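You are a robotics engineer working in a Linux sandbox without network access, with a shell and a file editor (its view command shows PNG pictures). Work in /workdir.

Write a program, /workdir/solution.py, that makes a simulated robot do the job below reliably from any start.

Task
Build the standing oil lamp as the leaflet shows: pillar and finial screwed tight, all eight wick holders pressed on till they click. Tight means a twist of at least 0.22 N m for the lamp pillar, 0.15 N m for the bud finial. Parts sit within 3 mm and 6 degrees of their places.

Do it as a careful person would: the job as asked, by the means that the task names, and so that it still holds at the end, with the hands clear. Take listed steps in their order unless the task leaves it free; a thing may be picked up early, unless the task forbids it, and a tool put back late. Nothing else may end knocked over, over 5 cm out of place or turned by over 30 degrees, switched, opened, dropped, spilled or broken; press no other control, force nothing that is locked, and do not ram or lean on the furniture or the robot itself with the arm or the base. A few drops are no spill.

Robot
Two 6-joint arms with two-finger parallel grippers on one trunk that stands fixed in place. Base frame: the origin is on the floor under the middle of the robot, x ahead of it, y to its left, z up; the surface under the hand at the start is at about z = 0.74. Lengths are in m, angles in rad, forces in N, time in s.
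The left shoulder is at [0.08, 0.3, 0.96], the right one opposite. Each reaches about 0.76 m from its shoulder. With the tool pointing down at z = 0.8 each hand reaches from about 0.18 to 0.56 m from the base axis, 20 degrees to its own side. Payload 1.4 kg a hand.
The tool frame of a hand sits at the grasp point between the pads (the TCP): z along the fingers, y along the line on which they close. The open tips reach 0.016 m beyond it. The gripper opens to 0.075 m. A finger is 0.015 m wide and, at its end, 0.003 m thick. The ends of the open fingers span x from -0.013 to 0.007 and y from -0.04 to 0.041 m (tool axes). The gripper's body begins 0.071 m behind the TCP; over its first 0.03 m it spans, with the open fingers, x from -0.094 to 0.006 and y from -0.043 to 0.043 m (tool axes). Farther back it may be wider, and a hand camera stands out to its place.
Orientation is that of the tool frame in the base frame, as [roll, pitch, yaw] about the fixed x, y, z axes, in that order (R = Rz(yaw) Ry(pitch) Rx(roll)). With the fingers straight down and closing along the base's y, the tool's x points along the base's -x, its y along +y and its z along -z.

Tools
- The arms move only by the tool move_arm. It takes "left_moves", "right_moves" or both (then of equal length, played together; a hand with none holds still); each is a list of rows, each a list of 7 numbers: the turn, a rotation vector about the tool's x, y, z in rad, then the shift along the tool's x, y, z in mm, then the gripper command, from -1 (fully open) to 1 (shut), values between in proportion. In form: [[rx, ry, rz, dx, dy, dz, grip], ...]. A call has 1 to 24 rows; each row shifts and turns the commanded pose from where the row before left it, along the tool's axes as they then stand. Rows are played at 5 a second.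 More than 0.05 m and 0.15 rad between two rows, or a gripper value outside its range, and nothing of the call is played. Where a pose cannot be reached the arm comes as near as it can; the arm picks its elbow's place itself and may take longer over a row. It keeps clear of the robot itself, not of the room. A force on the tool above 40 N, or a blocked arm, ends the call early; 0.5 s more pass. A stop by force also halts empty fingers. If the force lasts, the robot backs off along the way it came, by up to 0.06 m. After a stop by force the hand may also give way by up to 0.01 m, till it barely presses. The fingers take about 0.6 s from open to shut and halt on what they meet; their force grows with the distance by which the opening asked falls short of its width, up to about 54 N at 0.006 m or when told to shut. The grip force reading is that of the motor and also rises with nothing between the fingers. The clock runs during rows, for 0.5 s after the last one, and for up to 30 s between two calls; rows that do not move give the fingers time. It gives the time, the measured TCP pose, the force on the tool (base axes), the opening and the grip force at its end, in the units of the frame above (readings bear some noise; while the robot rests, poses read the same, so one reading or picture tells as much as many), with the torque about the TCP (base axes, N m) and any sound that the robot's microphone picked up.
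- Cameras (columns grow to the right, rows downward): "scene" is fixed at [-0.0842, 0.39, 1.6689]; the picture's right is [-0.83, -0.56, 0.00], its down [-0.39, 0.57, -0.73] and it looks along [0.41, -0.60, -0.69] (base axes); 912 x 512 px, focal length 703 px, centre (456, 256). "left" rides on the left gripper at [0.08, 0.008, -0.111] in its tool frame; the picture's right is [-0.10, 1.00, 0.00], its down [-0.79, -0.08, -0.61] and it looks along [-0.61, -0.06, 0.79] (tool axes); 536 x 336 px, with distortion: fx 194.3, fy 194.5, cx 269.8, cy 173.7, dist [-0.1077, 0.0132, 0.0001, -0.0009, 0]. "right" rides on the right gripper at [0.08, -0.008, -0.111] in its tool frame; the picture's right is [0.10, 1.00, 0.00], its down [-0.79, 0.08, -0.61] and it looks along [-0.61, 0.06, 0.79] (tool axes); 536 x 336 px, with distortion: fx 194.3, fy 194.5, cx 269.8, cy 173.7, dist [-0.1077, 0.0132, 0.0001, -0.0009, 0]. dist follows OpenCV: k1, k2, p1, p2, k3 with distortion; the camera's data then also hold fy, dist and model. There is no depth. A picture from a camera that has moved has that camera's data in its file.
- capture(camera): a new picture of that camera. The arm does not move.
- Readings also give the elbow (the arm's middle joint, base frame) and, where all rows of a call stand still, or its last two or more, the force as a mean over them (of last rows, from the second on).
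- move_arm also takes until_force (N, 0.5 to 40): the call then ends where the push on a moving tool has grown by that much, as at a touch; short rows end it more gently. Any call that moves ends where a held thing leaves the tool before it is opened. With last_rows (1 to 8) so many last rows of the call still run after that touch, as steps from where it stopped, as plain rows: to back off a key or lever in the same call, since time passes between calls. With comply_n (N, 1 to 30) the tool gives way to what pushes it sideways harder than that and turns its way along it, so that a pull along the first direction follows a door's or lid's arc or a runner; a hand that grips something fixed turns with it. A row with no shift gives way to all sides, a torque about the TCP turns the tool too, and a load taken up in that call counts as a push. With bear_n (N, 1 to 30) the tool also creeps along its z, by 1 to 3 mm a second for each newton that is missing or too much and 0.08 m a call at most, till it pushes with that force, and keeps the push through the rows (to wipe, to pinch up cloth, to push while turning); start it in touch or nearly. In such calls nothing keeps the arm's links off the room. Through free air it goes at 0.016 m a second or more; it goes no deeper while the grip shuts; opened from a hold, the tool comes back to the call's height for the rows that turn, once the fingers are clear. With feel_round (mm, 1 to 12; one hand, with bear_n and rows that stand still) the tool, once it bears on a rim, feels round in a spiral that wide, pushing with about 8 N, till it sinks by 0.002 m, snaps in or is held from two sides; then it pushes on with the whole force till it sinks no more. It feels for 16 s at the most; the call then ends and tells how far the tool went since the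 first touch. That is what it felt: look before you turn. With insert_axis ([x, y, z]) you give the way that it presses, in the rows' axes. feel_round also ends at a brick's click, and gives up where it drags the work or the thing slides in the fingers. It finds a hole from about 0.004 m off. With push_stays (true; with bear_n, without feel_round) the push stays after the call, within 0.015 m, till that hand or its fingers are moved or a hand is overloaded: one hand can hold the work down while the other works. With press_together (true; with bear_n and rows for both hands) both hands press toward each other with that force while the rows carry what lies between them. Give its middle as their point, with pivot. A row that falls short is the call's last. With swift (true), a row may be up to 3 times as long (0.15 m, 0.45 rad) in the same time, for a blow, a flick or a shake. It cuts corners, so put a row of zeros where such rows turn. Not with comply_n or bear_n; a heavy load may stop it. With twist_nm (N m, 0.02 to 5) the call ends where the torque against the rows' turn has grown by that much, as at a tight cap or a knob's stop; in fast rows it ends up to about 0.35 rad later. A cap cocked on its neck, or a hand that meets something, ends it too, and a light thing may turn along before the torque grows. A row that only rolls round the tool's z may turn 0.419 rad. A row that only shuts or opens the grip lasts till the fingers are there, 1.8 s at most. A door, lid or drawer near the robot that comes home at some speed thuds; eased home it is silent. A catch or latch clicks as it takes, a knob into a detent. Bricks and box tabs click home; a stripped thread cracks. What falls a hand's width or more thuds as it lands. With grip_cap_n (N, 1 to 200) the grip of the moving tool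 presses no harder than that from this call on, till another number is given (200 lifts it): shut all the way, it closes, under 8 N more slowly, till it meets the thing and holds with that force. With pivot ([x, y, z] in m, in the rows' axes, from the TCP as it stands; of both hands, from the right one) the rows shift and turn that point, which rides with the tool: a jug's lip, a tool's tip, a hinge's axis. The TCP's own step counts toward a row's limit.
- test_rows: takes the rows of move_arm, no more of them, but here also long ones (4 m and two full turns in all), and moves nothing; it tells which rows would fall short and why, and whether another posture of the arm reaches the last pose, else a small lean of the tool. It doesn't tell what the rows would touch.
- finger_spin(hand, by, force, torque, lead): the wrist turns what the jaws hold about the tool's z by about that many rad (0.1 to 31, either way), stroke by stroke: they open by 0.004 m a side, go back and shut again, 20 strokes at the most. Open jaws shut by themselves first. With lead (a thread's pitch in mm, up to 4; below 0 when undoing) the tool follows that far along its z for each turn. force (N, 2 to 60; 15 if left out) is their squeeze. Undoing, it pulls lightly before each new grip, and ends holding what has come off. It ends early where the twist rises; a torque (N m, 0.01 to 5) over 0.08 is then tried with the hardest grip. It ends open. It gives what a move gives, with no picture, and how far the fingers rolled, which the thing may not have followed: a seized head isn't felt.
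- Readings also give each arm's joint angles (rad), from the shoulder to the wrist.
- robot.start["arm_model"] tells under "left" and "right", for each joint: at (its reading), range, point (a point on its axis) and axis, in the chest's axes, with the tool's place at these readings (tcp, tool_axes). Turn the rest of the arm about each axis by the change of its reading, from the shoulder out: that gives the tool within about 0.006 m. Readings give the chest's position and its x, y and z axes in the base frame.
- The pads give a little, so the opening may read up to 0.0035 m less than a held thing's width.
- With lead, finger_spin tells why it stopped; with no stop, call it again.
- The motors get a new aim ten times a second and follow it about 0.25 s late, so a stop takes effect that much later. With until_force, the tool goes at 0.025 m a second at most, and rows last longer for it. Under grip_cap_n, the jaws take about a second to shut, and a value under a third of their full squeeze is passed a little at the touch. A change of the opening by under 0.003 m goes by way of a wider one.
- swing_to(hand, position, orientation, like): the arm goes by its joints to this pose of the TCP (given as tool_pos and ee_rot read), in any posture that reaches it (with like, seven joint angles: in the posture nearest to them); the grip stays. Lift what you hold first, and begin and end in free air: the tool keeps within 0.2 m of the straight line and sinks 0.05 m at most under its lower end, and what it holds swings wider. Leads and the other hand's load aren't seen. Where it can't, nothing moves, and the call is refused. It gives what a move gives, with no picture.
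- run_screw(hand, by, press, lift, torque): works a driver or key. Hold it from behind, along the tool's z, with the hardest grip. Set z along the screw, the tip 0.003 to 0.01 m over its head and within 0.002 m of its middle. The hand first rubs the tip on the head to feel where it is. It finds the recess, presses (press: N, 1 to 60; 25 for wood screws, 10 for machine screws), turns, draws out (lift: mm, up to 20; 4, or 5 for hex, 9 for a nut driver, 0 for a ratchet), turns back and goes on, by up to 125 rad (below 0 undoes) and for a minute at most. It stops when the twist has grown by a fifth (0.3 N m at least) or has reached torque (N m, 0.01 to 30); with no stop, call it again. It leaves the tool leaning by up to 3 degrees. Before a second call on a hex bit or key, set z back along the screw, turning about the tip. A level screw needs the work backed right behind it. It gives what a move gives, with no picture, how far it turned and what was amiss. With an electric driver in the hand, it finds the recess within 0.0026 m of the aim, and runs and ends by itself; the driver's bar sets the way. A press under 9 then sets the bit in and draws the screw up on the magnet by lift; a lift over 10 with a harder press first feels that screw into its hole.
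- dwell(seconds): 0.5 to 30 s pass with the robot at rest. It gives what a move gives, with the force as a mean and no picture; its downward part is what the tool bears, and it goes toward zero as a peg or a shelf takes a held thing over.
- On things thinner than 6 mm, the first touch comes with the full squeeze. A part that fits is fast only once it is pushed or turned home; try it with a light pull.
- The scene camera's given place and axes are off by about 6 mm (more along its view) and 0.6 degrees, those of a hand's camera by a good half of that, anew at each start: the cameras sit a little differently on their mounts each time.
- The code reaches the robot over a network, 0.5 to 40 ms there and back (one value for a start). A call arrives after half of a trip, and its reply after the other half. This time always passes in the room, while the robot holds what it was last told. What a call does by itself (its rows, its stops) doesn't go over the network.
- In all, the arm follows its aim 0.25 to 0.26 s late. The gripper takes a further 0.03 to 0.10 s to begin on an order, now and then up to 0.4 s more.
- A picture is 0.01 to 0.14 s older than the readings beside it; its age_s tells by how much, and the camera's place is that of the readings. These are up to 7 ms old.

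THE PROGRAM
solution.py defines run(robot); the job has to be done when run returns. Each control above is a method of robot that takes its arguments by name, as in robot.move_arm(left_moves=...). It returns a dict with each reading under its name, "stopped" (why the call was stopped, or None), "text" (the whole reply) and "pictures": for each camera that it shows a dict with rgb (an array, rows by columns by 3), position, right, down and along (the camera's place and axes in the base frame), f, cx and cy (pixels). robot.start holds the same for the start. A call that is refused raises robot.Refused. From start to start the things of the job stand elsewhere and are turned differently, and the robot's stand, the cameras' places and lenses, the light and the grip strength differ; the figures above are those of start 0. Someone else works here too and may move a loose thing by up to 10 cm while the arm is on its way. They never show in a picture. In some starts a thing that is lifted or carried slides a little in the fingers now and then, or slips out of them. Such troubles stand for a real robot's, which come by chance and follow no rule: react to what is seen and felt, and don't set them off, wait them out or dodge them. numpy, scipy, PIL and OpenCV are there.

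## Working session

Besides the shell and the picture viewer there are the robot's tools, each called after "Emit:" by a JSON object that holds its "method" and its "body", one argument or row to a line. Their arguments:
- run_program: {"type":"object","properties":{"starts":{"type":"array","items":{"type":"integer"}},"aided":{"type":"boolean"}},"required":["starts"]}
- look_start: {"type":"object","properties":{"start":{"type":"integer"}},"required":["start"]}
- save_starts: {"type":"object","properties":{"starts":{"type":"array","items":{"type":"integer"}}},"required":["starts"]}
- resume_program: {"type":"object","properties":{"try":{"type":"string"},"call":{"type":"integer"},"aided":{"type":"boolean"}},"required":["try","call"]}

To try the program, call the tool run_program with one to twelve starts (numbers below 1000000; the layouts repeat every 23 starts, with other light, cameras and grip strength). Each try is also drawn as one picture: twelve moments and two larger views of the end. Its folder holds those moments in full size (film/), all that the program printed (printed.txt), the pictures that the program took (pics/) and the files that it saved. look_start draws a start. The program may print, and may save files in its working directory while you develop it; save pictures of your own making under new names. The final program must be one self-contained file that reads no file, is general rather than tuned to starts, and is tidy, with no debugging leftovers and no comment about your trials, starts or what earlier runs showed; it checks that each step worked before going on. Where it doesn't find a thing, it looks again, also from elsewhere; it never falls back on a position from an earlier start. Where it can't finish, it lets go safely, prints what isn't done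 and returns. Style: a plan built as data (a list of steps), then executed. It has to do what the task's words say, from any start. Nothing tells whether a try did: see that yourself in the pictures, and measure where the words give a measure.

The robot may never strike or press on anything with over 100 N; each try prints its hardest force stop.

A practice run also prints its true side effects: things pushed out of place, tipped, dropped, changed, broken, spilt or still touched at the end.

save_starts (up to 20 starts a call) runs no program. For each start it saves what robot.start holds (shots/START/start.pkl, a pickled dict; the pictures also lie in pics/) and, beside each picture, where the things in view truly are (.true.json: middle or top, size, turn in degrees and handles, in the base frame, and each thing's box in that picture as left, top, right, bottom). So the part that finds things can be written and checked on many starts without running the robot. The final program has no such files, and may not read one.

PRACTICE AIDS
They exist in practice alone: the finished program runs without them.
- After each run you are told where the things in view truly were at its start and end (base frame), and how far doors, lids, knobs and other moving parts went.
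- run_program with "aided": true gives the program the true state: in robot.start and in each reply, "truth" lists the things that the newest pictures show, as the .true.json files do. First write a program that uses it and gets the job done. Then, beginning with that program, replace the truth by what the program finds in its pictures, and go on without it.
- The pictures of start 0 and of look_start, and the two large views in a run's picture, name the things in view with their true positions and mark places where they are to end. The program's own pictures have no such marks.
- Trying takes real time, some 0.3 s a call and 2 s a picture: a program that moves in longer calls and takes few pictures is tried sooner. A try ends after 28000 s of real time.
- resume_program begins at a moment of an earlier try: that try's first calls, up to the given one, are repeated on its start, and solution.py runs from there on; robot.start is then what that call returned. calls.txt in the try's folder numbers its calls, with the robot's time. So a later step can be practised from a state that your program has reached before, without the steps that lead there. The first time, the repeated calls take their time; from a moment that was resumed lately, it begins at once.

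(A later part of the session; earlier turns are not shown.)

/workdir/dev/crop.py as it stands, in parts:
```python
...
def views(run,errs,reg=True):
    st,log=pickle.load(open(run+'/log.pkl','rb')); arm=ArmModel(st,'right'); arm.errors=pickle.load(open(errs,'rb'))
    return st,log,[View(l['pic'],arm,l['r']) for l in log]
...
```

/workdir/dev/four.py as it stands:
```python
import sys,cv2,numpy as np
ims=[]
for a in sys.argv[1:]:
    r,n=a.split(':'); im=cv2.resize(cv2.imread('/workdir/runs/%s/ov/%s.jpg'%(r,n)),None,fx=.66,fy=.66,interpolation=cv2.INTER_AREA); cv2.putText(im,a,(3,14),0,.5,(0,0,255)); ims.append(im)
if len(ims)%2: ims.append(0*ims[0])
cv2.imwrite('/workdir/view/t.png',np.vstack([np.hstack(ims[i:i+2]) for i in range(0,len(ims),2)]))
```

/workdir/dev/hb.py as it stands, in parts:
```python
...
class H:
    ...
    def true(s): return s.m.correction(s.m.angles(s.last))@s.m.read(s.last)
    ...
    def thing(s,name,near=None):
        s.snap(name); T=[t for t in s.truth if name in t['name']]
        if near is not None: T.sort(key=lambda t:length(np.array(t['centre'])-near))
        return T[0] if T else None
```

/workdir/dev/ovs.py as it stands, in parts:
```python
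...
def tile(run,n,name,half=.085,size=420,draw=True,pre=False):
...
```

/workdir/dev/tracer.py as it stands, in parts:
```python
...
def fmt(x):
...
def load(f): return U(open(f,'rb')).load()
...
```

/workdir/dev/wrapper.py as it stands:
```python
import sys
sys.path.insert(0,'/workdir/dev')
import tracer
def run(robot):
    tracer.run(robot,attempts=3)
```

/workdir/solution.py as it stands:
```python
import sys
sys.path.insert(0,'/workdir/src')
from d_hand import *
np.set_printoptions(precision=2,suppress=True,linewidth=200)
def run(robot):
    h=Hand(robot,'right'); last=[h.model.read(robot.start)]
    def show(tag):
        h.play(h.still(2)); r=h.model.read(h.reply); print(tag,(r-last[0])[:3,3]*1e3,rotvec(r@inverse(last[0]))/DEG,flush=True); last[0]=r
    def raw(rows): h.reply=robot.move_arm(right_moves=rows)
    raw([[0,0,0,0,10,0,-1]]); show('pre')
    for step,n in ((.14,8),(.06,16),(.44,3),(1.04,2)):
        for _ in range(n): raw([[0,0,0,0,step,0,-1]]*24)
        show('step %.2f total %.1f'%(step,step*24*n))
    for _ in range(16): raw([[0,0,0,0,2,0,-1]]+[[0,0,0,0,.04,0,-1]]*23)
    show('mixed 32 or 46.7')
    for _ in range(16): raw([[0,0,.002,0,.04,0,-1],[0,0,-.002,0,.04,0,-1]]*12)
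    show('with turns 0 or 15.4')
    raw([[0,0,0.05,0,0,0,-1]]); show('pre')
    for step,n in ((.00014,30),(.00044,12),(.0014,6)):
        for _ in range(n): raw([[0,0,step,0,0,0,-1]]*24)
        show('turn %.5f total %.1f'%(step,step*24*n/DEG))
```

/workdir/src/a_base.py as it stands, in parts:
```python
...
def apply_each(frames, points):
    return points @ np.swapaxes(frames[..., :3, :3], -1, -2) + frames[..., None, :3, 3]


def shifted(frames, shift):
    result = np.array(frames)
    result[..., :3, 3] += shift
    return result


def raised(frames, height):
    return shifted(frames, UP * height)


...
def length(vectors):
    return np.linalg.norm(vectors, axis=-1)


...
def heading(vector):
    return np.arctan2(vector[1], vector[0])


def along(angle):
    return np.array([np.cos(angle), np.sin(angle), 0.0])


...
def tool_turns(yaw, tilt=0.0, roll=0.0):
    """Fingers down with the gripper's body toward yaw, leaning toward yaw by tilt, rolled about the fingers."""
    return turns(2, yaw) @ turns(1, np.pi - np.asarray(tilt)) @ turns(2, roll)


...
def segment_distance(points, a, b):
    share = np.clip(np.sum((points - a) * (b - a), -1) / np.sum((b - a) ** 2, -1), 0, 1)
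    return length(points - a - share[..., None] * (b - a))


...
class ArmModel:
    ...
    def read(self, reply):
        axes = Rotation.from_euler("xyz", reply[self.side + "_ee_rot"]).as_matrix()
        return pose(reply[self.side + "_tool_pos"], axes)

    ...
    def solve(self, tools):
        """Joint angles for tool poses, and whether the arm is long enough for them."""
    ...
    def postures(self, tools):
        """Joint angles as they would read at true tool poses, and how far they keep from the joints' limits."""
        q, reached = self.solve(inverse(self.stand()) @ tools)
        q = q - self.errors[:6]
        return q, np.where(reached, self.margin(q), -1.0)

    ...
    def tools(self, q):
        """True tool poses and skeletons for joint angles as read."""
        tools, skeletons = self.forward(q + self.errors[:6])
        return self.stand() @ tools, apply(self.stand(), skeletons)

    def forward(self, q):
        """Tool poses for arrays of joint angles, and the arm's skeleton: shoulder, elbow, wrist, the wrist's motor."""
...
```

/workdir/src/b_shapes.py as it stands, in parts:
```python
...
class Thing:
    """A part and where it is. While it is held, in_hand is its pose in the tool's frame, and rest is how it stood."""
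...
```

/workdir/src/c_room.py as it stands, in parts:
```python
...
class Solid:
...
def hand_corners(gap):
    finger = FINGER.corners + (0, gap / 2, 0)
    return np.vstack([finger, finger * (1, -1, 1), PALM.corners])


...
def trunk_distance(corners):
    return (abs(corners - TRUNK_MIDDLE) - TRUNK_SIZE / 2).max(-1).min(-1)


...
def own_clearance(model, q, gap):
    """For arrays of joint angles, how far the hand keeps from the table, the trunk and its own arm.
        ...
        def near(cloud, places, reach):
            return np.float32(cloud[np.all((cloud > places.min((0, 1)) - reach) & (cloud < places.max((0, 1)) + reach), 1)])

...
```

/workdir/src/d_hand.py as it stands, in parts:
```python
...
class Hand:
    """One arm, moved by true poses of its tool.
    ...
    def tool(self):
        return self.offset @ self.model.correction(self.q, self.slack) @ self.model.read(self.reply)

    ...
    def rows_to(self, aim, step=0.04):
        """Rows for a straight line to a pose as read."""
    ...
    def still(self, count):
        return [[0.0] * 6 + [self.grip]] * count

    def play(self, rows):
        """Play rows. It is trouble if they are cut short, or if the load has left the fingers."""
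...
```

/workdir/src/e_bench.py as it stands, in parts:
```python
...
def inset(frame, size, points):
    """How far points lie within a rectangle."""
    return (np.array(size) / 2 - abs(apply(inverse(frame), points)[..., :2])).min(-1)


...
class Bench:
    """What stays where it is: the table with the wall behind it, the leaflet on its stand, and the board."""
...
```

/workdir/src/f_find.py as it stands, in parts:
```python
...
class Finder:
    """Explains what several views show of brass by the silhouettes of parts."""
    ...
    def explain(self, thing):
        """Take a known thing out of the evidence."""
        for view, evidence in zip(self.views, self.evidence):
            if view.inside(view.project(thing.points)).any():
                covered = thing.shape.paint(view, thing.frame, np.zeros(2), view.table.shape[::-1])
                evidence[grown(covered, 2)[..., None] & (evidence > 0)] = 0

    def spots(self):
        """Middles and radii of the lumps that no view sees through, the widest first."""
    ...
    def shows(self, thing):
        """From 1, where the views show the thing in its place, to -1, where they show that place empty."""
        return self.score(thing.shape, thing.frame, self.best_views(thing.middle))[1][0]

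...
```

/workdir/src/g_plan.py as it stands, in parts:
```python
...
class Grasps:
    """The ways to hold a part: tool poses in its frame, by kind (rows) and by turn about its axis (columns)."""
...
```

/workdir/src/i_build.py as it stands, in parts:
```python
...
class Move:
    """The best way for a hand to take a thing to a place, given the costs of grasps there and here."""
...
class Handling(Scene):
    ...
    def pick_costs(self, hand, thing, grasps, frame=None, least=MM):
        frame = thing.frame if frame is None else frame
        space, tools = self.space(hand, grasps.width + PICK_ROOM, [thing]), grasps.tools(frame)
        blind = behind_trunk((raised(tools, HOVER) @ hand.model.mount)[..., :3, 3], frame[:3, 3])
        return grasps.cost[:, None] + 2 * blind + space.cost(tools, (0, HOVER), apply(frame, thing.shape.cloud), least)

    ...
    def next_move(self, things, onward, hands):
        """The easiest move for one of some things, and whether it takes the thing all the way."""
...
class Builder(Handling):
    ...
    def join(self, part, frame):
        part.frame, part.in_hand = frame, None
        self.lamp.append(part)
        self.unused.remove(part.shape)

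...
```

Emit:
{"method": "run_program", "body": {
  "starts": [0],
  "aided": true
}}

```text
start 0: the program ran to its end; ended at 594 s after 122 calls; force stops 0; side effects: none; picture: runs/026_start0/film.png
truly, at the start (base frame, m): oil lamp foot middle [0.44, -0.35, 0.797], turned -81.0 degrees; drip plate middle [0.45, -0.505, 0.752], turned -90.0 degrees; pot-shaped knop middle [0.313, -0.215, 0.755], turned 178.0 degrees; ribbed ring middle [0.422, -0.014, 0.749], turned -72.0 degrees; five-beaked oil dish middle [0.428, -0.17, 0.752], turned -90.0 degrees; lamp baluster middle [0.548, -0.113, 0.756], turned -40.0 degrees; three-beaked oil dish middle [0.45, -0.67, 0.751], turned 86.0 degrees; lamp pillar middle [0.331, -0.573, 0.804], turned -10.0 degrees; bud finial middle [0.31, -0.681, 0.764], turned 163.0 degrees; wick holder middle [0.219, -0.263, 0.755], turned -85.0 degrees; wick holder middle [0.218, -0.563, 0.755], turned 172.0 degrees; wick holder middle [0.228, -0.158, 0.755], turned 114.0 degrees; wick holder middle [0.278, -0.638, 0.755], turned 111.0 degrees; wick holder middle [0.523, -0.165, 0.755], turned -111.0 degrees; wick holder middle [0.264, -0.117, 0.755], turned -75.0 degrees; wick holder middle [0.311, -0.167, 0.755], turned -170.0 degrees
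truly, at the end (base frame, m): oil lamp foot middle [0.44, -0.35, 0.797], turned -81.0 degrees; drip plate middle [0.45, -0.505, 0.752], turned -90.0 degrees; pot-shaped knop middle [0.313, -0.215, 0.755], turned 178.0 degrees; ribbed ring middle [0.422, -0.014, 0.749], turned -72.0 degrees; five-beaked oil dish middle [0.428, -0.17, 0.752], turned -90.0 degrees; lamp baluster middle [0.548, -0.113, 0.756], turned -40.0 degrees; three-beaked oil dish middle [0.45, -0.67, 0.751], turned 86.0 degrees; lamp pillar middle [0.331, -0.573, 0.804], turned -10.0 degrees; bud finial middle [0.31, -0.681, 0.764], turned 163.0 degrees; wick holder middle [0.219, -0.263, 0.755], turned -85.0 degrees; wick holder middle [0.218, -0.563, 0.755], turned 172.0 degrees; wick holder middle [0.228, -0.158, 0.755], turned 114.0 degrees; wick holder middle [0.278, -0.638, 0.755], turned 111.0 degrees; wick holder middle [0.523, -0.165, 0.755], turned -111.0 degrees; wick holder middle [0.264, -0.117, 0.755], turned -75.0 degrees; wick holder middle [0.311, -0.167, 0.755], turned -170.0 degrees
pre [ 0.6  8.8 -0.1] [0.06 0.   0.52]
step 0.14 total 26.9 [ 0.1 19.7 -0.2] [ 0.   -0.   -0.11]
step 0.06 total 23.0 [-0.5 39.3  1.1] [ 0.23 -0.17  0.12]
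step 0.44 total 31.7 [-1.7 28.8 -0.3] [-0.01  0.29 -0.  ]
step 1.04 total 49.9 [-1.7 47.5  0.1] [-0.01  0.29  0.  ]
mixed 32 or 46.7 [ 0.7 32.6  1.5] [ 0.   -0.11 -0.11]
with turns 0 or 15.4 [ 0.8 -0.4 -0.5] [-0.11 -0.12 -0.17]
pre [ 0.5  1.  -0.1] [ 0.12  0.06 -2.53]
turn 0.00014 total 5.8 [-0.1 -0.6 -0.7] [-0.11  0.07 -7.28]
turn 0.00044 total 7.3 [0.  0.2 0.4] [ 0.11 -0.03 -8.54]
turn 0.00140 total 11.6 [ 0.5 -0.5 -0.5] [  0.05   0.11 -11.52]
```

```bash
cd /workdir; cp dev/wrapper.py solution.py; g(){ echo "## $1 $2"; awk -v a=$2 -v b=$3 '$1>=a && $1<=b' runs/024_start$1/log.txt | grep -vE "travel\(|look\(|follow|fit foot|fit five|fit three" | sed 's/next_move(.*) -> //' | cut -c1-140 | tail -$4; }; g 9 1344 1505 32; g 13 1529 1705 28
```

```text
## 9 1344
1359 2183  shut() -> None gap 12.8
1360 2189  release(L)
1364 2196  look_at_lamp(L) -> v1364 off [-0.7 -0.2  0.7]
1364 2196 fetch(wick h . [L])
1364 2196 TROUBLE the wick holder cannot be grasped
1364 2196 let_go()
1368 2201 survey()
1413 2270 fetch(wick h . [L])
1413 2270  [Move(R wick h@[741.5 -89.3 740. ]/0 c12.4 tilt54) False] 
1413 2270  inspect(R wick h@[741.5 -89.3 740. ]/0)
1418 2282   fit wick h@[742.  -89.  739.9]/0 1 [v1416 v1418] share 0.63 d [ 0.5  0.2 -0.1] r [0. 0. 0.]
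1418 2283  [Move(R wick h@[742.  -89.  739.9]/0 c12.8 tilt54) False] 
1418 2283  pick(Move(R wick h@[742.  -89.  739.9]/0 c12.8 tilt54))
1425 2289    settle(T[729.  -91.8 805.1]/t54 0.002) -> None miss [ 0.1 -0.9  0.6  3.7  2.1  6.7]
1427 2290   fit wick h@[742.2 -89.3 740.2]/-0 1 [v1427] share 0.22 d [ 0.2 -0.3  0.3] r [ 0.  0. -0.]
1427 2290 TROUBLE the wick holder is not where it was
1427 2290 let_go()
1431 2296 survey()
1477 2359 fetch(wick h . [L])
1477 2359  [Move(R wick h@[742.  -89.3 740. ]/0 c12.7 tilt54) False] 
1477 2359  inspect(R wick h@[742.  -89.3 740. ]/0)
1482 2371   fit wick h@[742.9 -89.2 739.6]/0 1 [v1480 v1482] share 0.70 d [ 0.9  0.  -0.4] r [ 0. -0.  0.]
1482 2372  [Move(R wick h@[742.9 -89.2 739.6]/0 c13.4 tilt56) False] 
1482 2372  pick(Move(R wick h@[742.9 -89.2 739.6]/0 c13.4 tilt56))
1489 2379    settle(T[729.5 -92.1 804.4]/t56 0.002) -> None miss [ 0.4 -0.1  0.6  0.2  0.3  1. ]
1491 2380   fit wick h@[742.  -87.  738.7]/0 1 [v1491] share 0.78 d [-0.9  2.2 -0.9] r [0. 0. 0.]
1496 2384   settle(T[732.3 -89.  790.4]/t56 0.0015) -> None miss [-0.1  0.3  0.3 -1.1  0.8 -1.7]
1502 2388    press(4.3) -> None [738.6 -83.4 777.2] F[-1.3, -0.1, 0.1]
1502 2388   lower(T[732.3 -89.  766.4]/t56 0) -> -0.0006998 miss [ 0.5 -0.   0.6 -4.3  4.8  0.7] F[-1.3, -0.1, 0.1] 
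1503 2388   settle(T[732.3 -89.  766.4]/t56 0.0015) -> None miss [ 0.3 -0.2  0.1  0.5  0.   0.4]
1504 2389   shut() -> None gap 0.1
1505 2390 TROUBLE the fingers did not close on the part
## 13 1529
1667 2663   fit wick h@[323.9  56.5 740.4]/-24 1 [v1667] share 0.76 d [-0.5  0.2  0.3] r [ 0.  0. -0.]
1669 2664   settle(T[321.8  49.9 783.2]/t50 0.0015) -> None miss [ 0.1 -0.1 -0.2 -0.8 -0.8 -0.8]
1676 2668   lower(T[321.8  49.9 759.2]/t50 0) -> 0.0007077 miss [ 0.   0.1 -0.  -0.9  0.2 -0.7] F[-1.8, -1.3, 0.6] 
1677 2669   shut() -> None gap 12.4
1679 2671   fit wick h@[324.9  54.  769.7]/-24 1 [v1679] share 0.60 d [0.1 0.  0.6] r [-0. -0.  0.]
1679 2671   fit wick h@[324.9  54.  770. ]/-24 1 [v1679] share 0.68 d [0.1 0.  0.3] r [ 0.1 -0.  -0. ]
1679 2672 approach(R T[525.7  56.9 964. ]/t0)
1681 2677  fit wick h@[518.8  46.1 977.8]/-60 1 [v1681] share 0.73 d [0.  0.  0.2] r [0. 0. 0.]
1681 2677  fit wick h@[518.8  46.2 977.9]/-60 1 [v1681] share 0.73 d [0.  0.  0.1] r [ 0.1 -0.2 -0. ]
1681 2678 look_at_lamp(R) -> v1681 off [-0.6 -0.5  0.8]
1685 2684  settle(T[ 511.5   46.1 1004.1]/t50 0.002) -> None miss [-0.2  0.2 -0.2 -1.4 -0.  -1.6]
1687 2686  fit wick h@[525.5  53.5 963.2]/-60 1 [v1687] share 0.73 d [-0.1  0.1 -0.1] r [0. 0. 0.]
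1687 2686  fit wick h@[525.4  53.4 963.2]/-60 1 [v1687] share 0.73 d [-0.  0. -0.] r [-0.3  0.4 -0. ]
1687 2686 look_at_lamp(R) -> v1687 off [-0.5 -0.5  0.7]
1688 2688 settle(T[519.4  52.6 978.4]/t50) -> None miss [ 0.1 -0.3 -0.3  0.2 -0.5 -0.1]
1698 2708  press(6.9) -> None [527.2  57.9 973.8] F[2.3, 1.4, 5.7]
1698 2708 lower(T[519.4  52.6 962.4]/t50 0.009) -> 0.0006663 miss [-0.6  0.7 -0.2 -1.8 -1.  -0.7] F[2.3, 1.4, 5.7] 
1699 2711 press(9) -> None [528.4  57.5 971.8] F[-1.0, 0.8, 8.4]
1700 2714  !! None snap
1700 2714 press(12) -> None [528.4  57.4 968.3] F[-5.6, -3.7, 8.3]
1700 2714 release(R)
1702 2718 check_seat(R wick h@[524.9  56.5 944. ]/-60)
1704 2721  look_at_lamp(R) -> v1704 off [-0.7 -0.4  0.6]
1704 2721  fit wick h@[524.4  56.2 943.5]/-61 1 [v1704] share 0.38 d [ 0.  -0.  -0.5] r [0. 0. 0.]
1704 2721 ===== 15 press holder 3 on the three-beaked dish
1704 2721 fetch(wick h . [L])
1704 2721 TROUBLE the wick holder cannot be grasped
1704 2721 let_go()
```

```bash
cd /workdir; g(){ echo "## $1 $2"; awk -v a=$2 -v b=$3 '$1>=a && $1<=b' runs/024_start$1/log.txt | grep -vE "travel\(|look\(|follow|fit foot|fit five|fit three" | sed 's/next_move(.*) -> //' | cut -c1-140 | tail -$4; }; g 13 1529 1555 14; OMP_NUM_THREADS=1 python3 - <<'E'
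import sys; sys.path.insert(0,'/workdir/dev')
from tracer import *
from ovs import tile
import re
n13=[int(f[:-4]) for f in os.listdir('runs/024_start13/ov') if f.endswith('jpg') and 1529<int(f[:-4])<1555]
ims=[tile('024_start9',n,'wick',.03,330) for n in (1416,1418,1427,1491)]+[tile('024_start13',n,'wick',.03,330) for n in sorted(n13)][:4]
while len(ims)%4: ims.append(0*ims[0])
cv2.imwrite('view/t.png',np.vstack([np.hstack(ims[i:i+4]) for i in range(0,len(ims),4)]))
E
awk '$1>=1496 && $1<=1505' runs/024_start9/moves.txt | cut -c1-100
```

```text
## 13 1529
1529 2432 fetch(wick h . [R L])
1529 2433  [Move(R wick h@[ 749.5 -145.3  740. ]/0 c10.9 tilt54) False] 
1529 2433  inspect(R wick h@[ 749.5 -145.3  740. ]/0)
1536 2447   fit wick h@[ 748.9 -143.4  740. ]/-0 1 [v1534 v1536] share 0.83 d [-0.6  1.8 -0. ] r [-0. -0. -0.]
1536 2449  [Move(R wick h@[ 748.9 -143.4  740. ]/-0 c10.9 tilt54) False] 
1536 2449  pick(Move(R wick h@[ 748.9 -143.4  740. ]/-0 c10.9 tilt54))
1540 2453    settle(T[ 734.7 -146.5  810.5]/t54 0.002) -> None miss [-0.  -0.1 -0.1 -0.9 -0.4 -1.5]
1542 2454   fit wick h@[ 749.1 -143.   740.3]/0 1 [v1542] share 0.72 d [0.2 0.5 0.3] r [ 0. -0.  0.]
1544 2455   settle(T[ 742.  -144.5  790.5]/t54 0.0015) -> None miss [ 0.2 -0.8 -0.1  0.4  0.9  1.6]
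1547 2457    press(6.65) -> None [ 748.3 -148.4  789.8] F[-4.9, -0.3, 2.4]
1552 2460   lower(T[ 742.  -144.5  766.5]/t54 0) -> -0.0005762 miss [ 0.1 -0.3 -0.1  0.2  1.3  0.6] F[4.9, 1.7, -2.0] 
1553 2461   shut() -> None gap 0.1
1554 2462 TROUBLE the fingers did not close on the part
1554 2462 let_go()
1496 r 2 [735.3 -79.5 803.6] F [-6.4, -2.1, 1.6] T [0.04, -0.04, -0.05] g23.9  
1497 r 2 [729.8 -79.  788.9] F [5.3, 1.4, -0.7] T [-0.04, 0.06, 0.03] g23.9  
1498 r 2 [736.3 -78.9 798.1] F [-6.7, -2.3, 1.1] T [0.0, 0.03, 0.0] g23.9  
1499 r 2 [735.1 -77.5 787.8] F [4.0, 1.5, -1.4] T [0.01, -0.06, 0.03] g23.9  
1500 r 2 [732.3 -79.5 779.5] F [4.4, 2.3, 0.3] T [-0.02, 0.02, 0.01] g23.9  
1501 r 2 [737.4 -76.6 788.2] F [-6.3, -2.1, 1.0] T [-0.01, -0.04, 0.03] g23.9  
1502 r 4 [738.6 -83.4 777.2] F [-1.3, -0.1, 0.1] T [0.05, -0.05, 0.0] g23.9  
1503 r 2 [733.9 -78.5 777.4] F [5.1, 2.3, -2.1] T [-0.04, 0.02, -0.01] g23.9  
1504 r 3 [736.6 -77.3 783.9] F [3.1, 0.8, -0.6] T [-0.02, -0.05, -0.01] g0.1  
1505 r 2 [736.5 -77.1 783.9] F [3.4, 0.9, -0.6] T [-0.04, -0.03, -0.02] g23.8  
```

View /workdir/view/t.png

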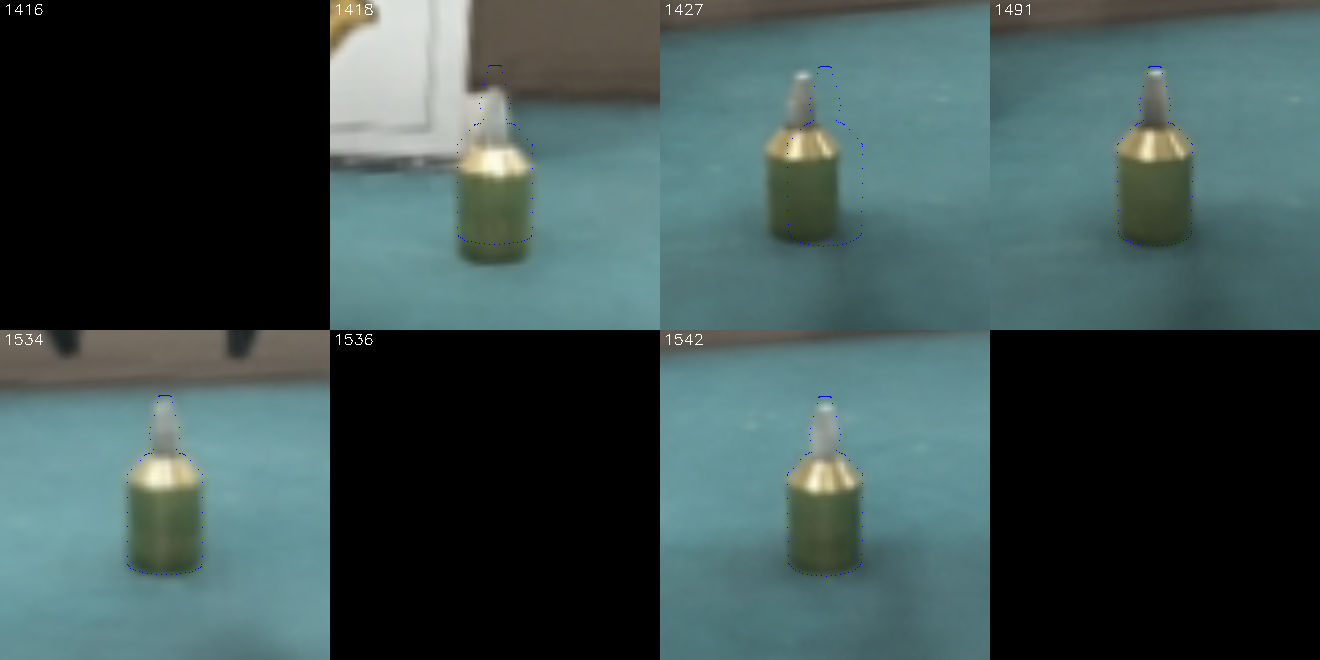

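```bash
cd /workdir; cat > solution.py <<'E'
import sys
sys.path.insert(0,'/workdir/src')
from d_hand import *
np.set_printoptions(precision=1,suppress=True,linewidth=200)
def run(robot):
    h=Hand(robot,'right'); m=h.model
    def at(r,z,tilt=54): return shifted(tool_turns(13*DEG,tilt*DEG),np.r_[(m.base+r*along(13*DEG))[:2],z])
    def show(tag,aim):
        out=[]
        for k in range(5):
            r=m.read(h.reply); d=(r-aim)[:3,3]*1e3; out.append('r%.1f z%.1f e%.1f'%(d@along(13*DEG),d[2],h.reply['right_joint angles'][3]/DEG-13.8)); h.play(h.still(1))
        print(tag,'bend %.1f |'%(m.solve(aim)[0][2]/DEG-13.8),' | '.join(out),flush=True)
    h.play(h.rows_to(at(.5,1.02,45))); h.play(h.rows_to(at(.66,.85),.012)+h.still(1)); show('in',at(.66,.85))
    for r,z in ((.68,.85),(.69,.85),(.696,.85),(.696,.845),(.696,.84),(.694,.835),(.698,.83),(.698,.825),(.695,.82),(.699,.815),(.699,.81),(.699,.805),(.701,.80),(.701,.795),(.69,.83)):
        try: h.play(h.rows_to(at(r,z),.012)+h.still(1)); show('%.3f %.3f'%(r,z),at(r,z))
        except Trouble as e: print(r,z,e)
E
```

```text
(no output)
```

Emit:
{"method": "run_program", "body": {
  "starts": [13],
  "aided": true
}}

```text
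start 13: the program ran to its end; ended at 80 s after 97 calls; force stops 0; side effects: none; picture: runs/027_start13/film.png
truly, at the start (base frame, m): oil lamp foot middle [0.557, 0.076, 0.797], turned -49.0 degrees; drip plate middle [0.652, -0.037, 0.752], turned -36.0 degrees; pot-shaped knop middle [0.321, 0.129, 0.755], turned 139.0 degrees; ribbed ring middle [0.242, 0.241, 0.749], turned 149.0 degrees; five-beaked oil dish middle [0.43, 0.186, 0.752], turned -46.0 degrees; lamp baluster middle [0.328, 0.298, 0.756], turned -79.0 degrees; three-beaked oil dish middle [0.71, -0.225, 0.751], turned -48.0 degrees; lamp pillar middle [0.575, -0.125, 0.804], turned 168.0 degrees; bud finial middle [0.657, -0.309, 0.764], turned 137.0 degrees; wick holder middle [0.436, -0.145, 0.755], turned 13.0 degrees; wick holder middle [0.273, 0.069, 0.755], turned 155.0 degrees; wick holder middle [0.76, -0.146, 0.755], turned 168.0 degrees; wick holder middle [0.273, 0.147, 0.755], turned -55.0 degrees; wick holder middle [0.528, -0.226, 0.755], turned -13.0 degrees; wick holder middle [0.433, 0.033, 0.755], turned 4.0 degrees; wick holder middle [0.354, -0.062, 0.755], turned -111.0 degrees
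truly, at the end (base frame, m): oil lamp foot middle [0.557, 0.076, 0.797], turned -49.0 degrees; drip plate middle [0.652, -0.037, 0.752], turned -36.0 degrees; pot-shaped knop middle [0.321, 0.129, 0.755], turned 139.0 degrees; ribbed ring middle [0.242, 0.241, 0.749], turned 149.0 degrees; five-beaked oil dish middle [0.43, 0.186, 0.752], turned -46.0 degrees; lamp baluster middle [0.328, 0.298, 0.756], turned -79.0 degrees; three-beaked oil dish middle [0.71, -0.225, 0.751], turned -48.0 degrees; lamp pillar middle [0.575, -0.125, 0.804], turned 168.0 degrees; bud finial middle [0.657, -0.309, 0.764], turned 137.0 degrees; wick holder middle [0.436, -0.145, 0.755], turned 13.0 degrees; wick holder middle [0.273, 0.069, 0.755], turned 155.0 degrees; wick holder middle [0.76, -0.146, 0.755], turned 168.0 degrees; wick holder middle [0.273, 0.147, 0.755], turned -55.0 degrees; wick holder middle [0.528, -0.226, 0.755], turned -13.0 degrees; wick holder middle [0.433, 0.033, 0.755], turned 4.0 degrees; wick holder middle [0.354, -0.062, 0.755], turned -111.0 degrees
in bend 45.4 | r-2.1 z1.4 e45.6 | r-2.0 z1.5 e45.6 | r-2.0 z1.5 e45.6 | r-1.9 z1.5 e45.6 | r-1.9 z1.5 e45.6
0.680 0.850 bend 32.2 | r0.8 z2.9 e32.8 | r0.3 z2.4 e32.7 | r0.4 z2.4 e32.7 | r0.4 z2.4 e32.7 | r0.4 z2.4 e32.7
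0.690 0.850 bend 22.9 | r0.9 z3.0 e23.7 | r0.4 z2.6 e23.7 | r0.5 z2.6 e23.7 | r0.5 z2.6 e23.7 | r0.5 z2.6 e23.7
0.696 0.850 bend 14.9 | r0.3 z4.1 e16.8 | r-0.1 z3.7 e16.7 | r-0.1 z3.7 e16.7 | r-0.1 z3.6 e16.7 | r-0.1 z3.6 e16.7
0.696 0.845 bend 15.9 | r-0.3 z0.6 e16.1 | r-0.3 z0.6 e16.1 | r-0.3 z0.5 e16.1 | r-0.3 z0.4 e16.1 | r-0.4 z0.4 e16.1
0.696 0.840 bend 16.8 | r0.7 z2.4 e15.6 | r0.8 z2.4 e15.6 | r0.8 z2.4 e15.5 | r0.8 z2.4 e15.5 | r0.8 z2.4 e15.5
0.694 0.835 bend 20.3 | r-2.5 z-4.2 e20.6 | r-2.1 z-3.9 e21.0 | r-2.1 z-3.9 e21.0 | r-2.1 z-3.8 e21.0 | r-2.1 z-3.7 e21.0
0.698 0.830 bend 15.3 | r0.9 z4.4 e15.8 | r0.5 z3.5 e15.9 | r0.5 z3.4 e16.0 | r0.4 z3.3 e16.0 | r0.4 z3.2 e16.0
0.698 0.825 bend 16.0 | r-4.0 z-7.0 e18.3 | r-3.8 z-6.7 e18.4 | r-3.8 z-6.7 e18.4 | r-3.8 z-6.6 e18.4 | r-3.8 z-6.5 e18.4
0.695 0.820 bend 20.7 | r-3.3 z-3.8 e21.2 | r-3.1 z-3.6 e21.2 | r-3.1 z-3.5 e21.3 | r-3.1 z-3.4 e21.3 | r-3.1 z-3.4 e21.3
0.699 0.815 bend 15.5 | r0.1 z3.0 e17.8 | r0.1 z3.0 e17.7 | r0.1 z3.0 e17.7 | r0.1 z3.0 e17.7 | r0.1 z3.0 e17.7
0.699 0.810 bend 16.0 | r2.2 z3.6 e16.3 | r2.3 z3.9 e16.2 | r2.3 z3.9 e16.2 | r2.4 z3.9 e16.2 | r2.4 z3.9 e16.2
0.699 0.805 bend 16.4 | r-1.3 z0.3 e17.1 | r-1.3 z0.2 e17.0 | r-1.3 z0.2 e17.0 | r-1.3 z0.2 e17.0 | r-1.2 z0.2 e17.0
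0.701 0.800 bend 13.3 | r-1.0 z2.1 e15.8 | r-1.1 z1.9 e15.8 | r-1.1 z1.8 e15.8 | r-1.1 z1.7 e15.8 | r-1.2 z1.6 e15.8
0.701 0.795 bend 13.5 | r2.2 z1.5 e13.7 | r1.0 z0.3 e13.9 | r1.0 z0.3 e13.9 | r1.0 z0.2 e14.0 | r0.9 z0.1 e14.0
0.690 0.830 bend 25.3 | r-3.5 z-3.4 e26.9 | r-3.5 z-3.4 e26.9 | r-3.5 z-3.3 e26.9 | r-3.5 z-3.3 e27.0 | r-3.5 z-3.2 e27.0
```

```bash
cd /workdir; cp dev/wrapper.py solution.py; ls shots | tr '\n' ' '; OMP_NUM_THREADS=1 python3 - <<'E'
import json,glob,numpy as np,os
for s in range(23):
    fs=glob.glob(f'shots/{s}/pics/*.true.json')
    T={}
    for f in fs:
        d=json.load(open(f)); d=d if isinstance(d,list) else d.get('things',d)
        for t in d: T[(t['name'],tuple(np.round(t['centre'],2)))]=t
    out=[];near=[]
    for (n,_),t in T.items():
        c=np.array(t['centre']); r=min(np.hypot(c[0]-.08,c[1]-y) for y in(.3,-.3))
        if n in('leaflet','wick holder board'): continue
        if r>.655: out.append('%s %.0f'%(n.split()[-1][:4] if 'beak' not in n else n[:5],r*1e3))
        if c[0]<.225: near.append('%s %.0f,%.0f'%(n.split()[-1][:4],c[0]*1e3,c[1]*1e3))
        if 'foot' in n: foot=r
    print(s,'n',sum('holder'==n.split()[-1] for n,_ in T),'foot %.0f'%(foot*1e3),'| far',out,'| near',near)
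E
```

```text
0 1 10 11 12 13 14 15 16 17 18 19 2 20 21 22 3 4 5 6 7 8 9 0 n 7 foot 363 | far [] | near ['hold 219,-263', 'hold 218,-563']
1 n 7 foot 558 | far ['three 693'] | near []
2 n 7 foot 359 | far [] | near ['hold 216,-390']
3 n 7 foot 477 | far [] | near []
4 n 7 foot 410 | far [] | near []
5 n 7 foot 480 | far [] | near []
6 n 7 foot 521 | far ['pill 661'] | near []
7 n 7 foot 460 | far ['pill 749'] | near ['knop 191,190']
8 n 7 foot 393 | far [] | near []
9 n 7 foot 547 | far ['three 683', 'hold 702'] | near []
10 n 7 foot 447 | far [] | near ['hold 214,-191']
11 n 7 foot 471 | far [] | near []
12 n 7 foot 349 | far [] | near ['hold 208,-100']
13 n 7 foot 527 | far ['hold 697'] | near []
14 n 7 foot 499 | far [] | near []
15 n 7 foot 414 | far [] | near []
16 n 7 foot 471 | far [] | near []
17 n 7 foot 365 | far [] | near ['hold 205,-208']
18 n 7 foot 499 | far ['pill 712'] | near ['ring 186,202', 'hold 206,57']
19 n 7 foot 451 | far ['three 665'] | near ['ring 205,194', 'balu 175,113']
20 n 7 foot 523 | far ['fini 690'] | near []
21 n 7 foot 485 | far [] | near []
22 n 7 foot 517 | far [] | near []
```

```bash
cd /workdir; cat > /tmp/a.py <<'E'
import sys,glob,json; sys.path.insert(0,'/workdir/dev')
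from tracer import *
for run,ck,ns,name in (('024_start15',3,(196,198),'ribb'),('024_start19',5,(494,496),'five'),('024_start19',15,(1768,1770),'wick'),('024_start9',10,(874,876),'wick'),('024_start13',10,(1019,1021),'wick')):
    k,n,b=load(f'runs/{run}/ck{ck}.pkl'); views=[]
    for n in ns:
        v,before,after,truth=load(f'runs/{run}/ov/{n}.pkl'); v.rgb=np.float32(v.rgb); views.append(v)
    T=[Thing(s,f) for s,f,h in after]; thing=min([t for t in T if t.shape.name.startswith(name)],key=lambda t:length(t.middle-v.eye))
    F=Finder(b.bench,views); print(run,fmt(thing),'shows',[(fmt(t),round(F.shows(t),2)) for t in T if length(t.position-thing.position)<.15 and F.shows(t)<.45])
    for t in T: F.explain(t)
    print('  spots',[(round(r*1e3,1),np.round(p*1e3)) for r,p in F.spots() if length(p-thing.position)<.15])
    print('  truth',[(t['name'][:6],t['centre'][:2]) for t in truth if length(np.array(t['centre'])-thing.position)<.16])
E
OMP_NUM_THREADS=1 python3 /tmp/a.py; cat dev/feas.py | head -70
```

```text
024_start15 ribbed@[439.8  57.6 740.2]/0 shows []
  spots [(np.float32(5.0), array([402., -84., 740.]))]
  truth [('ribbed', [0.454, 0.046])]
024_start19 five-b@[353.5 217.6 739.5]/12 shows []
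  spots [(np.float32(5.0), array([348., 290., 740.])), (np.float32(3.4), array([378., 280., 740.]))]
  truth [('five-b', [0.335, 0.228]), ('wick h', [0.247, 0.112]), ('wick h', [0.503, 0.163])]
024_start19 wick h@[ 548.8 -216.2  740. ]/0 shows []
  spots [(np.float32(6.6), array([482., -86., 740.]))]
  truth [('bud fi', [0.65, -0.256]), ('wick h', [0.555, -0.194])]
024_start9 wick h@[385.4 -64.  740.1]/-0 shows [('wick h@[ 474.7 -184.   740. ]/0', np.float64(-1.0))]
  spots []
  truth [('wick h', [0.419, 0.057]), ('wick h', [0.389, -0.057])]
024_start13 wick h@[504.6  52.4 888. ]/60 shows [('knop@[545.1  72.1 796. ]/12', np.float64(0.0)), ('ribbed@[545.1  72.1 826. ]/60', np.float64(0.0)), ('pillar@[545.1  72.1 844. ]/24', np.float64(0.0)), ('five-b@[545.1  72.1 884. ]/-10', np.float64(0.0)), ('wick h@[589.4  64.2 888. ]/-34', np.float64(0.0)), ('wick h@[551.3  27.5 888. ]/-21', np.float64(0.0)), ('wick h@[566.4 111.8 888. ]/84', np.float64(0.0)), ('wick h@[504.6  52.4 888. ]/60', np.float64(0.0))]
  spots []
  truth [('oil la', [0.556, 0.073]), ('drip p', [0.556, 0.074]), ('pot-sh', [0.555, 0.074]), ('ribbed', [0.556, 0.074]), ('five-b', [0.549, 0.071]), ('lamp p', [0.556, 0.073]), ('wick h', [0.515, 0.054]), ('wick h', [0.561, 0.028]), ('wick h', [0.6, 0.065]), ('wick h', [0.576, 0.113])]
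import sys,pickle,time; sys.path.insert(0,'/workdir/src'); sys.path.insert(0,'/workdir/dev')
from c_room import *
from tab import truth
NAMES={'oil lamp foot':FOOT,'drip plate':DRIP_PLATE,'pot-shaped knop':KNOP,'ribbed ring':RING,'five-beaked oil dish':FIVE_DISH,'lamp baluster':BALUSTER,'three-beaked oil dish':THREE_DISH,'lamp pillar':PILLAR,'bud finial':FINIAL,'wick holder':HOLDER}
SEAT={FOOT:0,DRIP_PLATE:32,KNOP:56,RING:86,PILLAR:104,FIVE_DISH:144,BALUSTER:168,THREE_DISH:200,FINIAL:222}
def layout(s):
    T=[]
    for t in truth(s):
        sh=NAMES[t['name']]; c=np.r_[t['centre'][:2],t['foot_top_z'][0]]; y=(t['yaw']+270)*DEG
        if sh is FIVE_DISH: c=c+along(y)*-.0073
        if sh is THREE_DISH: c=c+along(y)*-.007
        T.append((sh,pose(c,rot([0,0,y]))))
    f=[F for sh,F in T if sh is FOOT][0][:3,3]; a=45*DEG if s in(1,7,9,13,18,19,20) else 0
    R=pose(f,rot([0,0,a])); u,v=grid(np.arange(-.185,.186,.012),np.arange(0,1.01,.04))
    leaf=apply(R,np.c_[.115+.10*v,u,.286*v]); u,v=grid(np.arange(-.042,.043,.006),np.arange(-.09,.091,.006))
    return T,f,np.vstack([leaf,apply(R,np.c_[u-.147,v,0*u+.012])])
def rate(m,tools,lifts,gap,pts):
    Q=[m.postures(raised(tools,l)) for l in lifts]; mg=np.min([x[1] for x in Q],0); room=np.full(len(tools),-1.)
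    ok=mg>3*DEG
    for q,_ in Q:
        if ok.any():
            r=clearance(m,q[ok],gap,pts); room[ok]=np.where(room[ok]<-.5,r,np.minimum(room[ok],r)); ok&=room>.001
    return ok,room,mg
TILTS=np.arange(-25,56,5)
def cands(m,p,h,yaws=np.arange(-110,111,10)):
    t,y=grid(TILTS,yaws); return shifted(tool_turns(heading(p-m.base)+y*DEG,t*DEG)@pose((0,0,-.009)),p+UP*h),t,y
def rng(t): return '%d..%d'%(t.min(),t.max()) if len(t) else '-'
if __name__=='__main__':
  st=pickle.load(open('shots/0/start.pkl','rb')); M={k:ArmModel(st,k) for k in('right','left')}
  for s in map(int,sys.argv[1:]):
    T,f,fix=layout(s); m=min(M.values(),key=lambda m:length((f-m.base)[:2])); o='%d %s r%.2f '%(s,m.side[0],length((f-m.base)[:2])); lamp=[fix,FOOT.cloud+f]
    for sh in (DRIP_PLATE,KNOP,RING,PILLAR,FIVE_DISH,BALUSTER,THREE_DISH,FINIAL):
        p=f+UP*SEAT[sh]*MM; tip=.114 if SEAT[sh]<140 else .232; lift=tip-SEAT[sh]*MM+.008
        C,t,y=cands(m,p,sh.grip_height); ok,room,mg=rate(m,C,(0,lift/2,lift),sh.grip_width+.008,np.vstack(lamp))
        o+='| %s %s '%(sh.name[:4],rng(t[ok])); lamp.append(sh.cloud+p)
        if sh in(PILLAR,FINIAL):
            C,t,y=cands(m,p,.0386 if sh is PILLAR else sh.grip_height,np.arange(-110,111,5)); ok,room,mg=rate(m,C,(0,.006),.042 if sh is PILLAR else .034,np.vstack(lamp))
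            n=ok.reshape(len(TILTS),-1).sum(1); o+='screw %d@%d '%(5*n.max()-5,TILTS[n.argmax()])
        if sh.beaks:
            w=[]
            for k in range(sh.beaks):
                pin=p+sh.pins[k]; C,t,y=cands(m,pin,HOLDER.grip_height); ok,room,mg=rate(m,C,(0,.015,.035),.0137+.006,np.vstack(lamp)); w.append(rng(t[ok])); lamp.append(HOLDER.cloud+pin)
            o+='['+' '.join(w)+']'
    print(o,flush=True)
```

```bash
cd /workdir; awk '$1>=1532' runs/024_start2/log.txt | cut -c1-150 | tail -8; awk '$1>=1533' runs/024_start2/joints.txt | awk '{printf "%s r%s q %.0f %.0f %.0f %.0f %.0f %.0f | lead %s %s %s\n",$1,$2,$3,$4,$5,$6,$7,$8,$21,$22,$23}'; tail -3 runs/024_start2/moves.txt; cat > /tmp/a.py <<'E'
import sys; sys.path.insert(0,'/workdir/dev')
from tracer import *
k,n,b=load('runs/024_start2/fail.pkl')
h=b.hands[0]; print([ (k,v) for k,v in h.reply.items() if 'reach' in k])
print(b.bench.board[:3,3],heading(b.bench.board[:,0])/DEG,[fmt(t) for t in b.loose], h.model.errors[:6]/DEG,h.model.errors[18:]*1e3)
for t in b.loose:
  if t.shape is HOLDER:
    print(fmt(t),inset(b.bench.board,Bench.BOARD,t.points).max())
    for H in b.hands:
        g=Grasps(HOLDER,t.upright); c=b.pick_costs(H,t,g); print(H.side,np.round(c.min(1),1)[:22] if t.upright else c.min(), b.pick_costs(H,t,g,least=-4*MM).min())
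E
OMP_NUM_THREADS=1 python3 /tmp/a.py
```

```text
1532 2517   look(R) -> v1532 m178 slack[-1.1  1.4  0.5 -1.1 -2.4  0.8]
1532 2517   fit wick h@[ 202.5 -389.4  740. ]/0 1 [v1529 v1532] share 0.81 d [-0.2  1.  -0. ] r [-0. -0. -0.]
1532 2518  next_move([wick h@[ 202.5 -389.4  740. ]/0 wick h@[ 229.5 -383.5  746.8]/160] . [R]) -> [Move(R wick h@[ 202.5 -389.4  740. ]/0 c11.1 tilt5
1532 2518  pick(Move(R wick h@[ 202.5 -389.4  740. ]/0 c11.1 tilt5))
1537 2524    settle(T[ 222.  -400.6  814.6]/t5 0.002) -> None miss [-0.1  0.  -0.1  1.6 -0.2 -0.2]
1538 2524 TROUBLE right hand out of reach, approached as far as the arm can
1533 r2 q -25 22 125 45 93 -11 | lead 0.0 0.0 0.0
1533 r0 q -25 22 125 45 93 -11 | lead 0.0 0.0 0.0
1534 r19 q -39 -3 147 32 95 65 | lead 0.0 0.0 0.0
1535 r2 q -39 -4 147 31 95 65 | lead 0.0 0.0 0.0
1536 r2 q -39 -3 147 32 95 66 | lead 1.4 0.3 0.4
1537 r2 q -39 -3 146 32 95 66 | lead 3.0 -0.4 0.8
1538 r4 q -41 -4 154 25 95 64 | lead 0.0 0.0 0.0
1536 r 2 [ 228.7 -406.   817.6] F [-1.0, 0.1, -1.1] T [0.0, -0.01, 0.01] g23.4  
1537 r 2 [ 229.8 -406.9  818.5] F [-1.0, 0.5, -1.0] T [0.0, -0.02, 0.02] g23.4  
1538 r 4 [ 212.4 -397.9  798.3] F [0.9, 1.1, 1.3] T [0.02, 0.02, -0.01] g23.4  
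[('right hand out of reach, approached as far as the arm can', "row 3 (row 3: the arm would meet the robot's body; short by 0.005 m and 0.0 rad)")]
[ 0.3 -0.4  0.7] -1.5 ['finial@[ 276.  -714.5  740. ]/0', 'wick h@[ 229.5 -383.5  746.8]/160', 'wick h@[ 202.5 -389.4  740. ]/0'] [-1.3  0.1  0.2  2.7  0.1  2.3] [  2.5 -13.2   2.1  -0.3  -3.1]
wick h@[ 229.5 -383.5  746.8]/160 -0.006478320213845826
right inf 5.06675634775605
left inf inf
wick h@[ 202.5 -389.4  740. ]/0 -0.02595842009706116
right [inf inf inf inf inf inf 7.9 inf inf inf inf inf inf inf inf inf inf inf inf inf inf inf] 2.65734416688419
left [inf inf inf inf inf inf inf inf inf inf inf inf inf inf inf inf inf inf inf inf inf inf] 6.813166860894957
```

```bash
cd /workdir; ls runs/024_start2/film | head -20; python3 -c "
import cv2
im=cv2.imread('runs/024_start2/film.png'); print(im.shape)"
```

```text
00_0s.png
01_54s.png
02_143s.png
03_222s.png
04_347s.png
05_532s.png
06_817s.png
07_1006s.png
08_1239s.png
09_1522s.png
10_1879s.png
11_2226s.png
(1000, 1280, 3)
```

```bash
cd /workdir; cat > /tmp/a.py <<'E'
import sys; sys.path.insert(0,'/workdir/dev')
from tracer import *
k,n,b=load('runs/024_start2/fail.pkl')
h=b.hands[0]; model=h.model; q=h.q[None]; gap=h.gap
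(tools, skeletons), own = model.tools(q), hand_corners(gap)
corners = apply_each(tools, own); rc=apply_each(model.forward(q)[0], own)
print(h.tool[:3,3]*1e3)
print(np.array([trunk_distance(rc), trunk_distance(corners) + 0.015,segment_distance(corners, skeletons[:, :1], skeletons[:, 1:2]).min(-1) - 0.055,segment_distance(corners, model.base, model.base - 0.1 * UP).min(-1) - 0.09]).ravel()*1e3)
d=(abs(rc[0] - TRUNK_MIDDLE) - TRUNK_SIZE / 2).max(-1); i=np.argsort(d)[:4]; print(d[i]*1e3,own[i]*1e3,rc[0][i]*1e3)
t=[t for t in b.loose if t.upright and t.shape is HOLDER][0]
mv=b.next_move([t],lambda a,b_:[Move(h,a,Grasps(HOLDER),b.pick_costs(h,a,Grasps(HOLDER),b_),np.zeros((54,30)),np.eye(4))],[h])[0]
T=t.frame@mv.grasp
for l in (0,.01,.02,.03,.05):
    q=model.postures(raised(T,l))[0][None]; print(l,q/DEG,own_clearance(model,q,gap)*1e3,trunk_distance(apply_each(model.forward(q)[0], own))*1e3)
E
OMP_NUM_THREADS=1 python3 /tmp/a.py; python3 -c "
import cv2
im=cv2.imread('/workdir/runs/024_start2/film/11_2226s.png'); print(im.shape)"; ls runs/024_start2/ov | grep jpg | sort -n | tail -4
```

```text
[ 203.7 -390.7  794.9]
[ 5.5 12.6 67.  37. ]
[ 5.5  5.5  6.9 15. ] [[-55.  -28.7 -38. ]
 [-55.  -28.7 -38. ]
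 [  6.5 -43.  -64. ]
 [  6.5 -34.7 -52. ]] [[ 170.5 -439.   841.3]
 [ 170.5 -439.   841.3]
 [ 171.9 -373.2  859.4]
 [ 180.  -376.7  847.8]]
0 [[-40.2   4.9 157.4  13.1  95.1  64.1]] [2.2] [2.2]
0.01 [[-40.2   1.9 156.7  16.9  95.1  64.2]] [2.3] [2.3]
0.02 [[-40.2  -1.  155.8  20.7  95.1  64.2]] [2.4] [2.4]
0.03 [[-40.1  -3.6 154.7  24.4  95.1  64.2]] [2.4] [2.4]
0.05 [[-40.1  -8.3 152.4  31.4  95.1  64.3]] [2.6] [2.6]
(400, 640, 3)
1523.jpg
1525.jpg
1529.jpg
1532.jpg
```

```bash
cd /workdir; python3 dev/four.py 024_start2:1529 024_start2:1532
```

```text
(no output)
```

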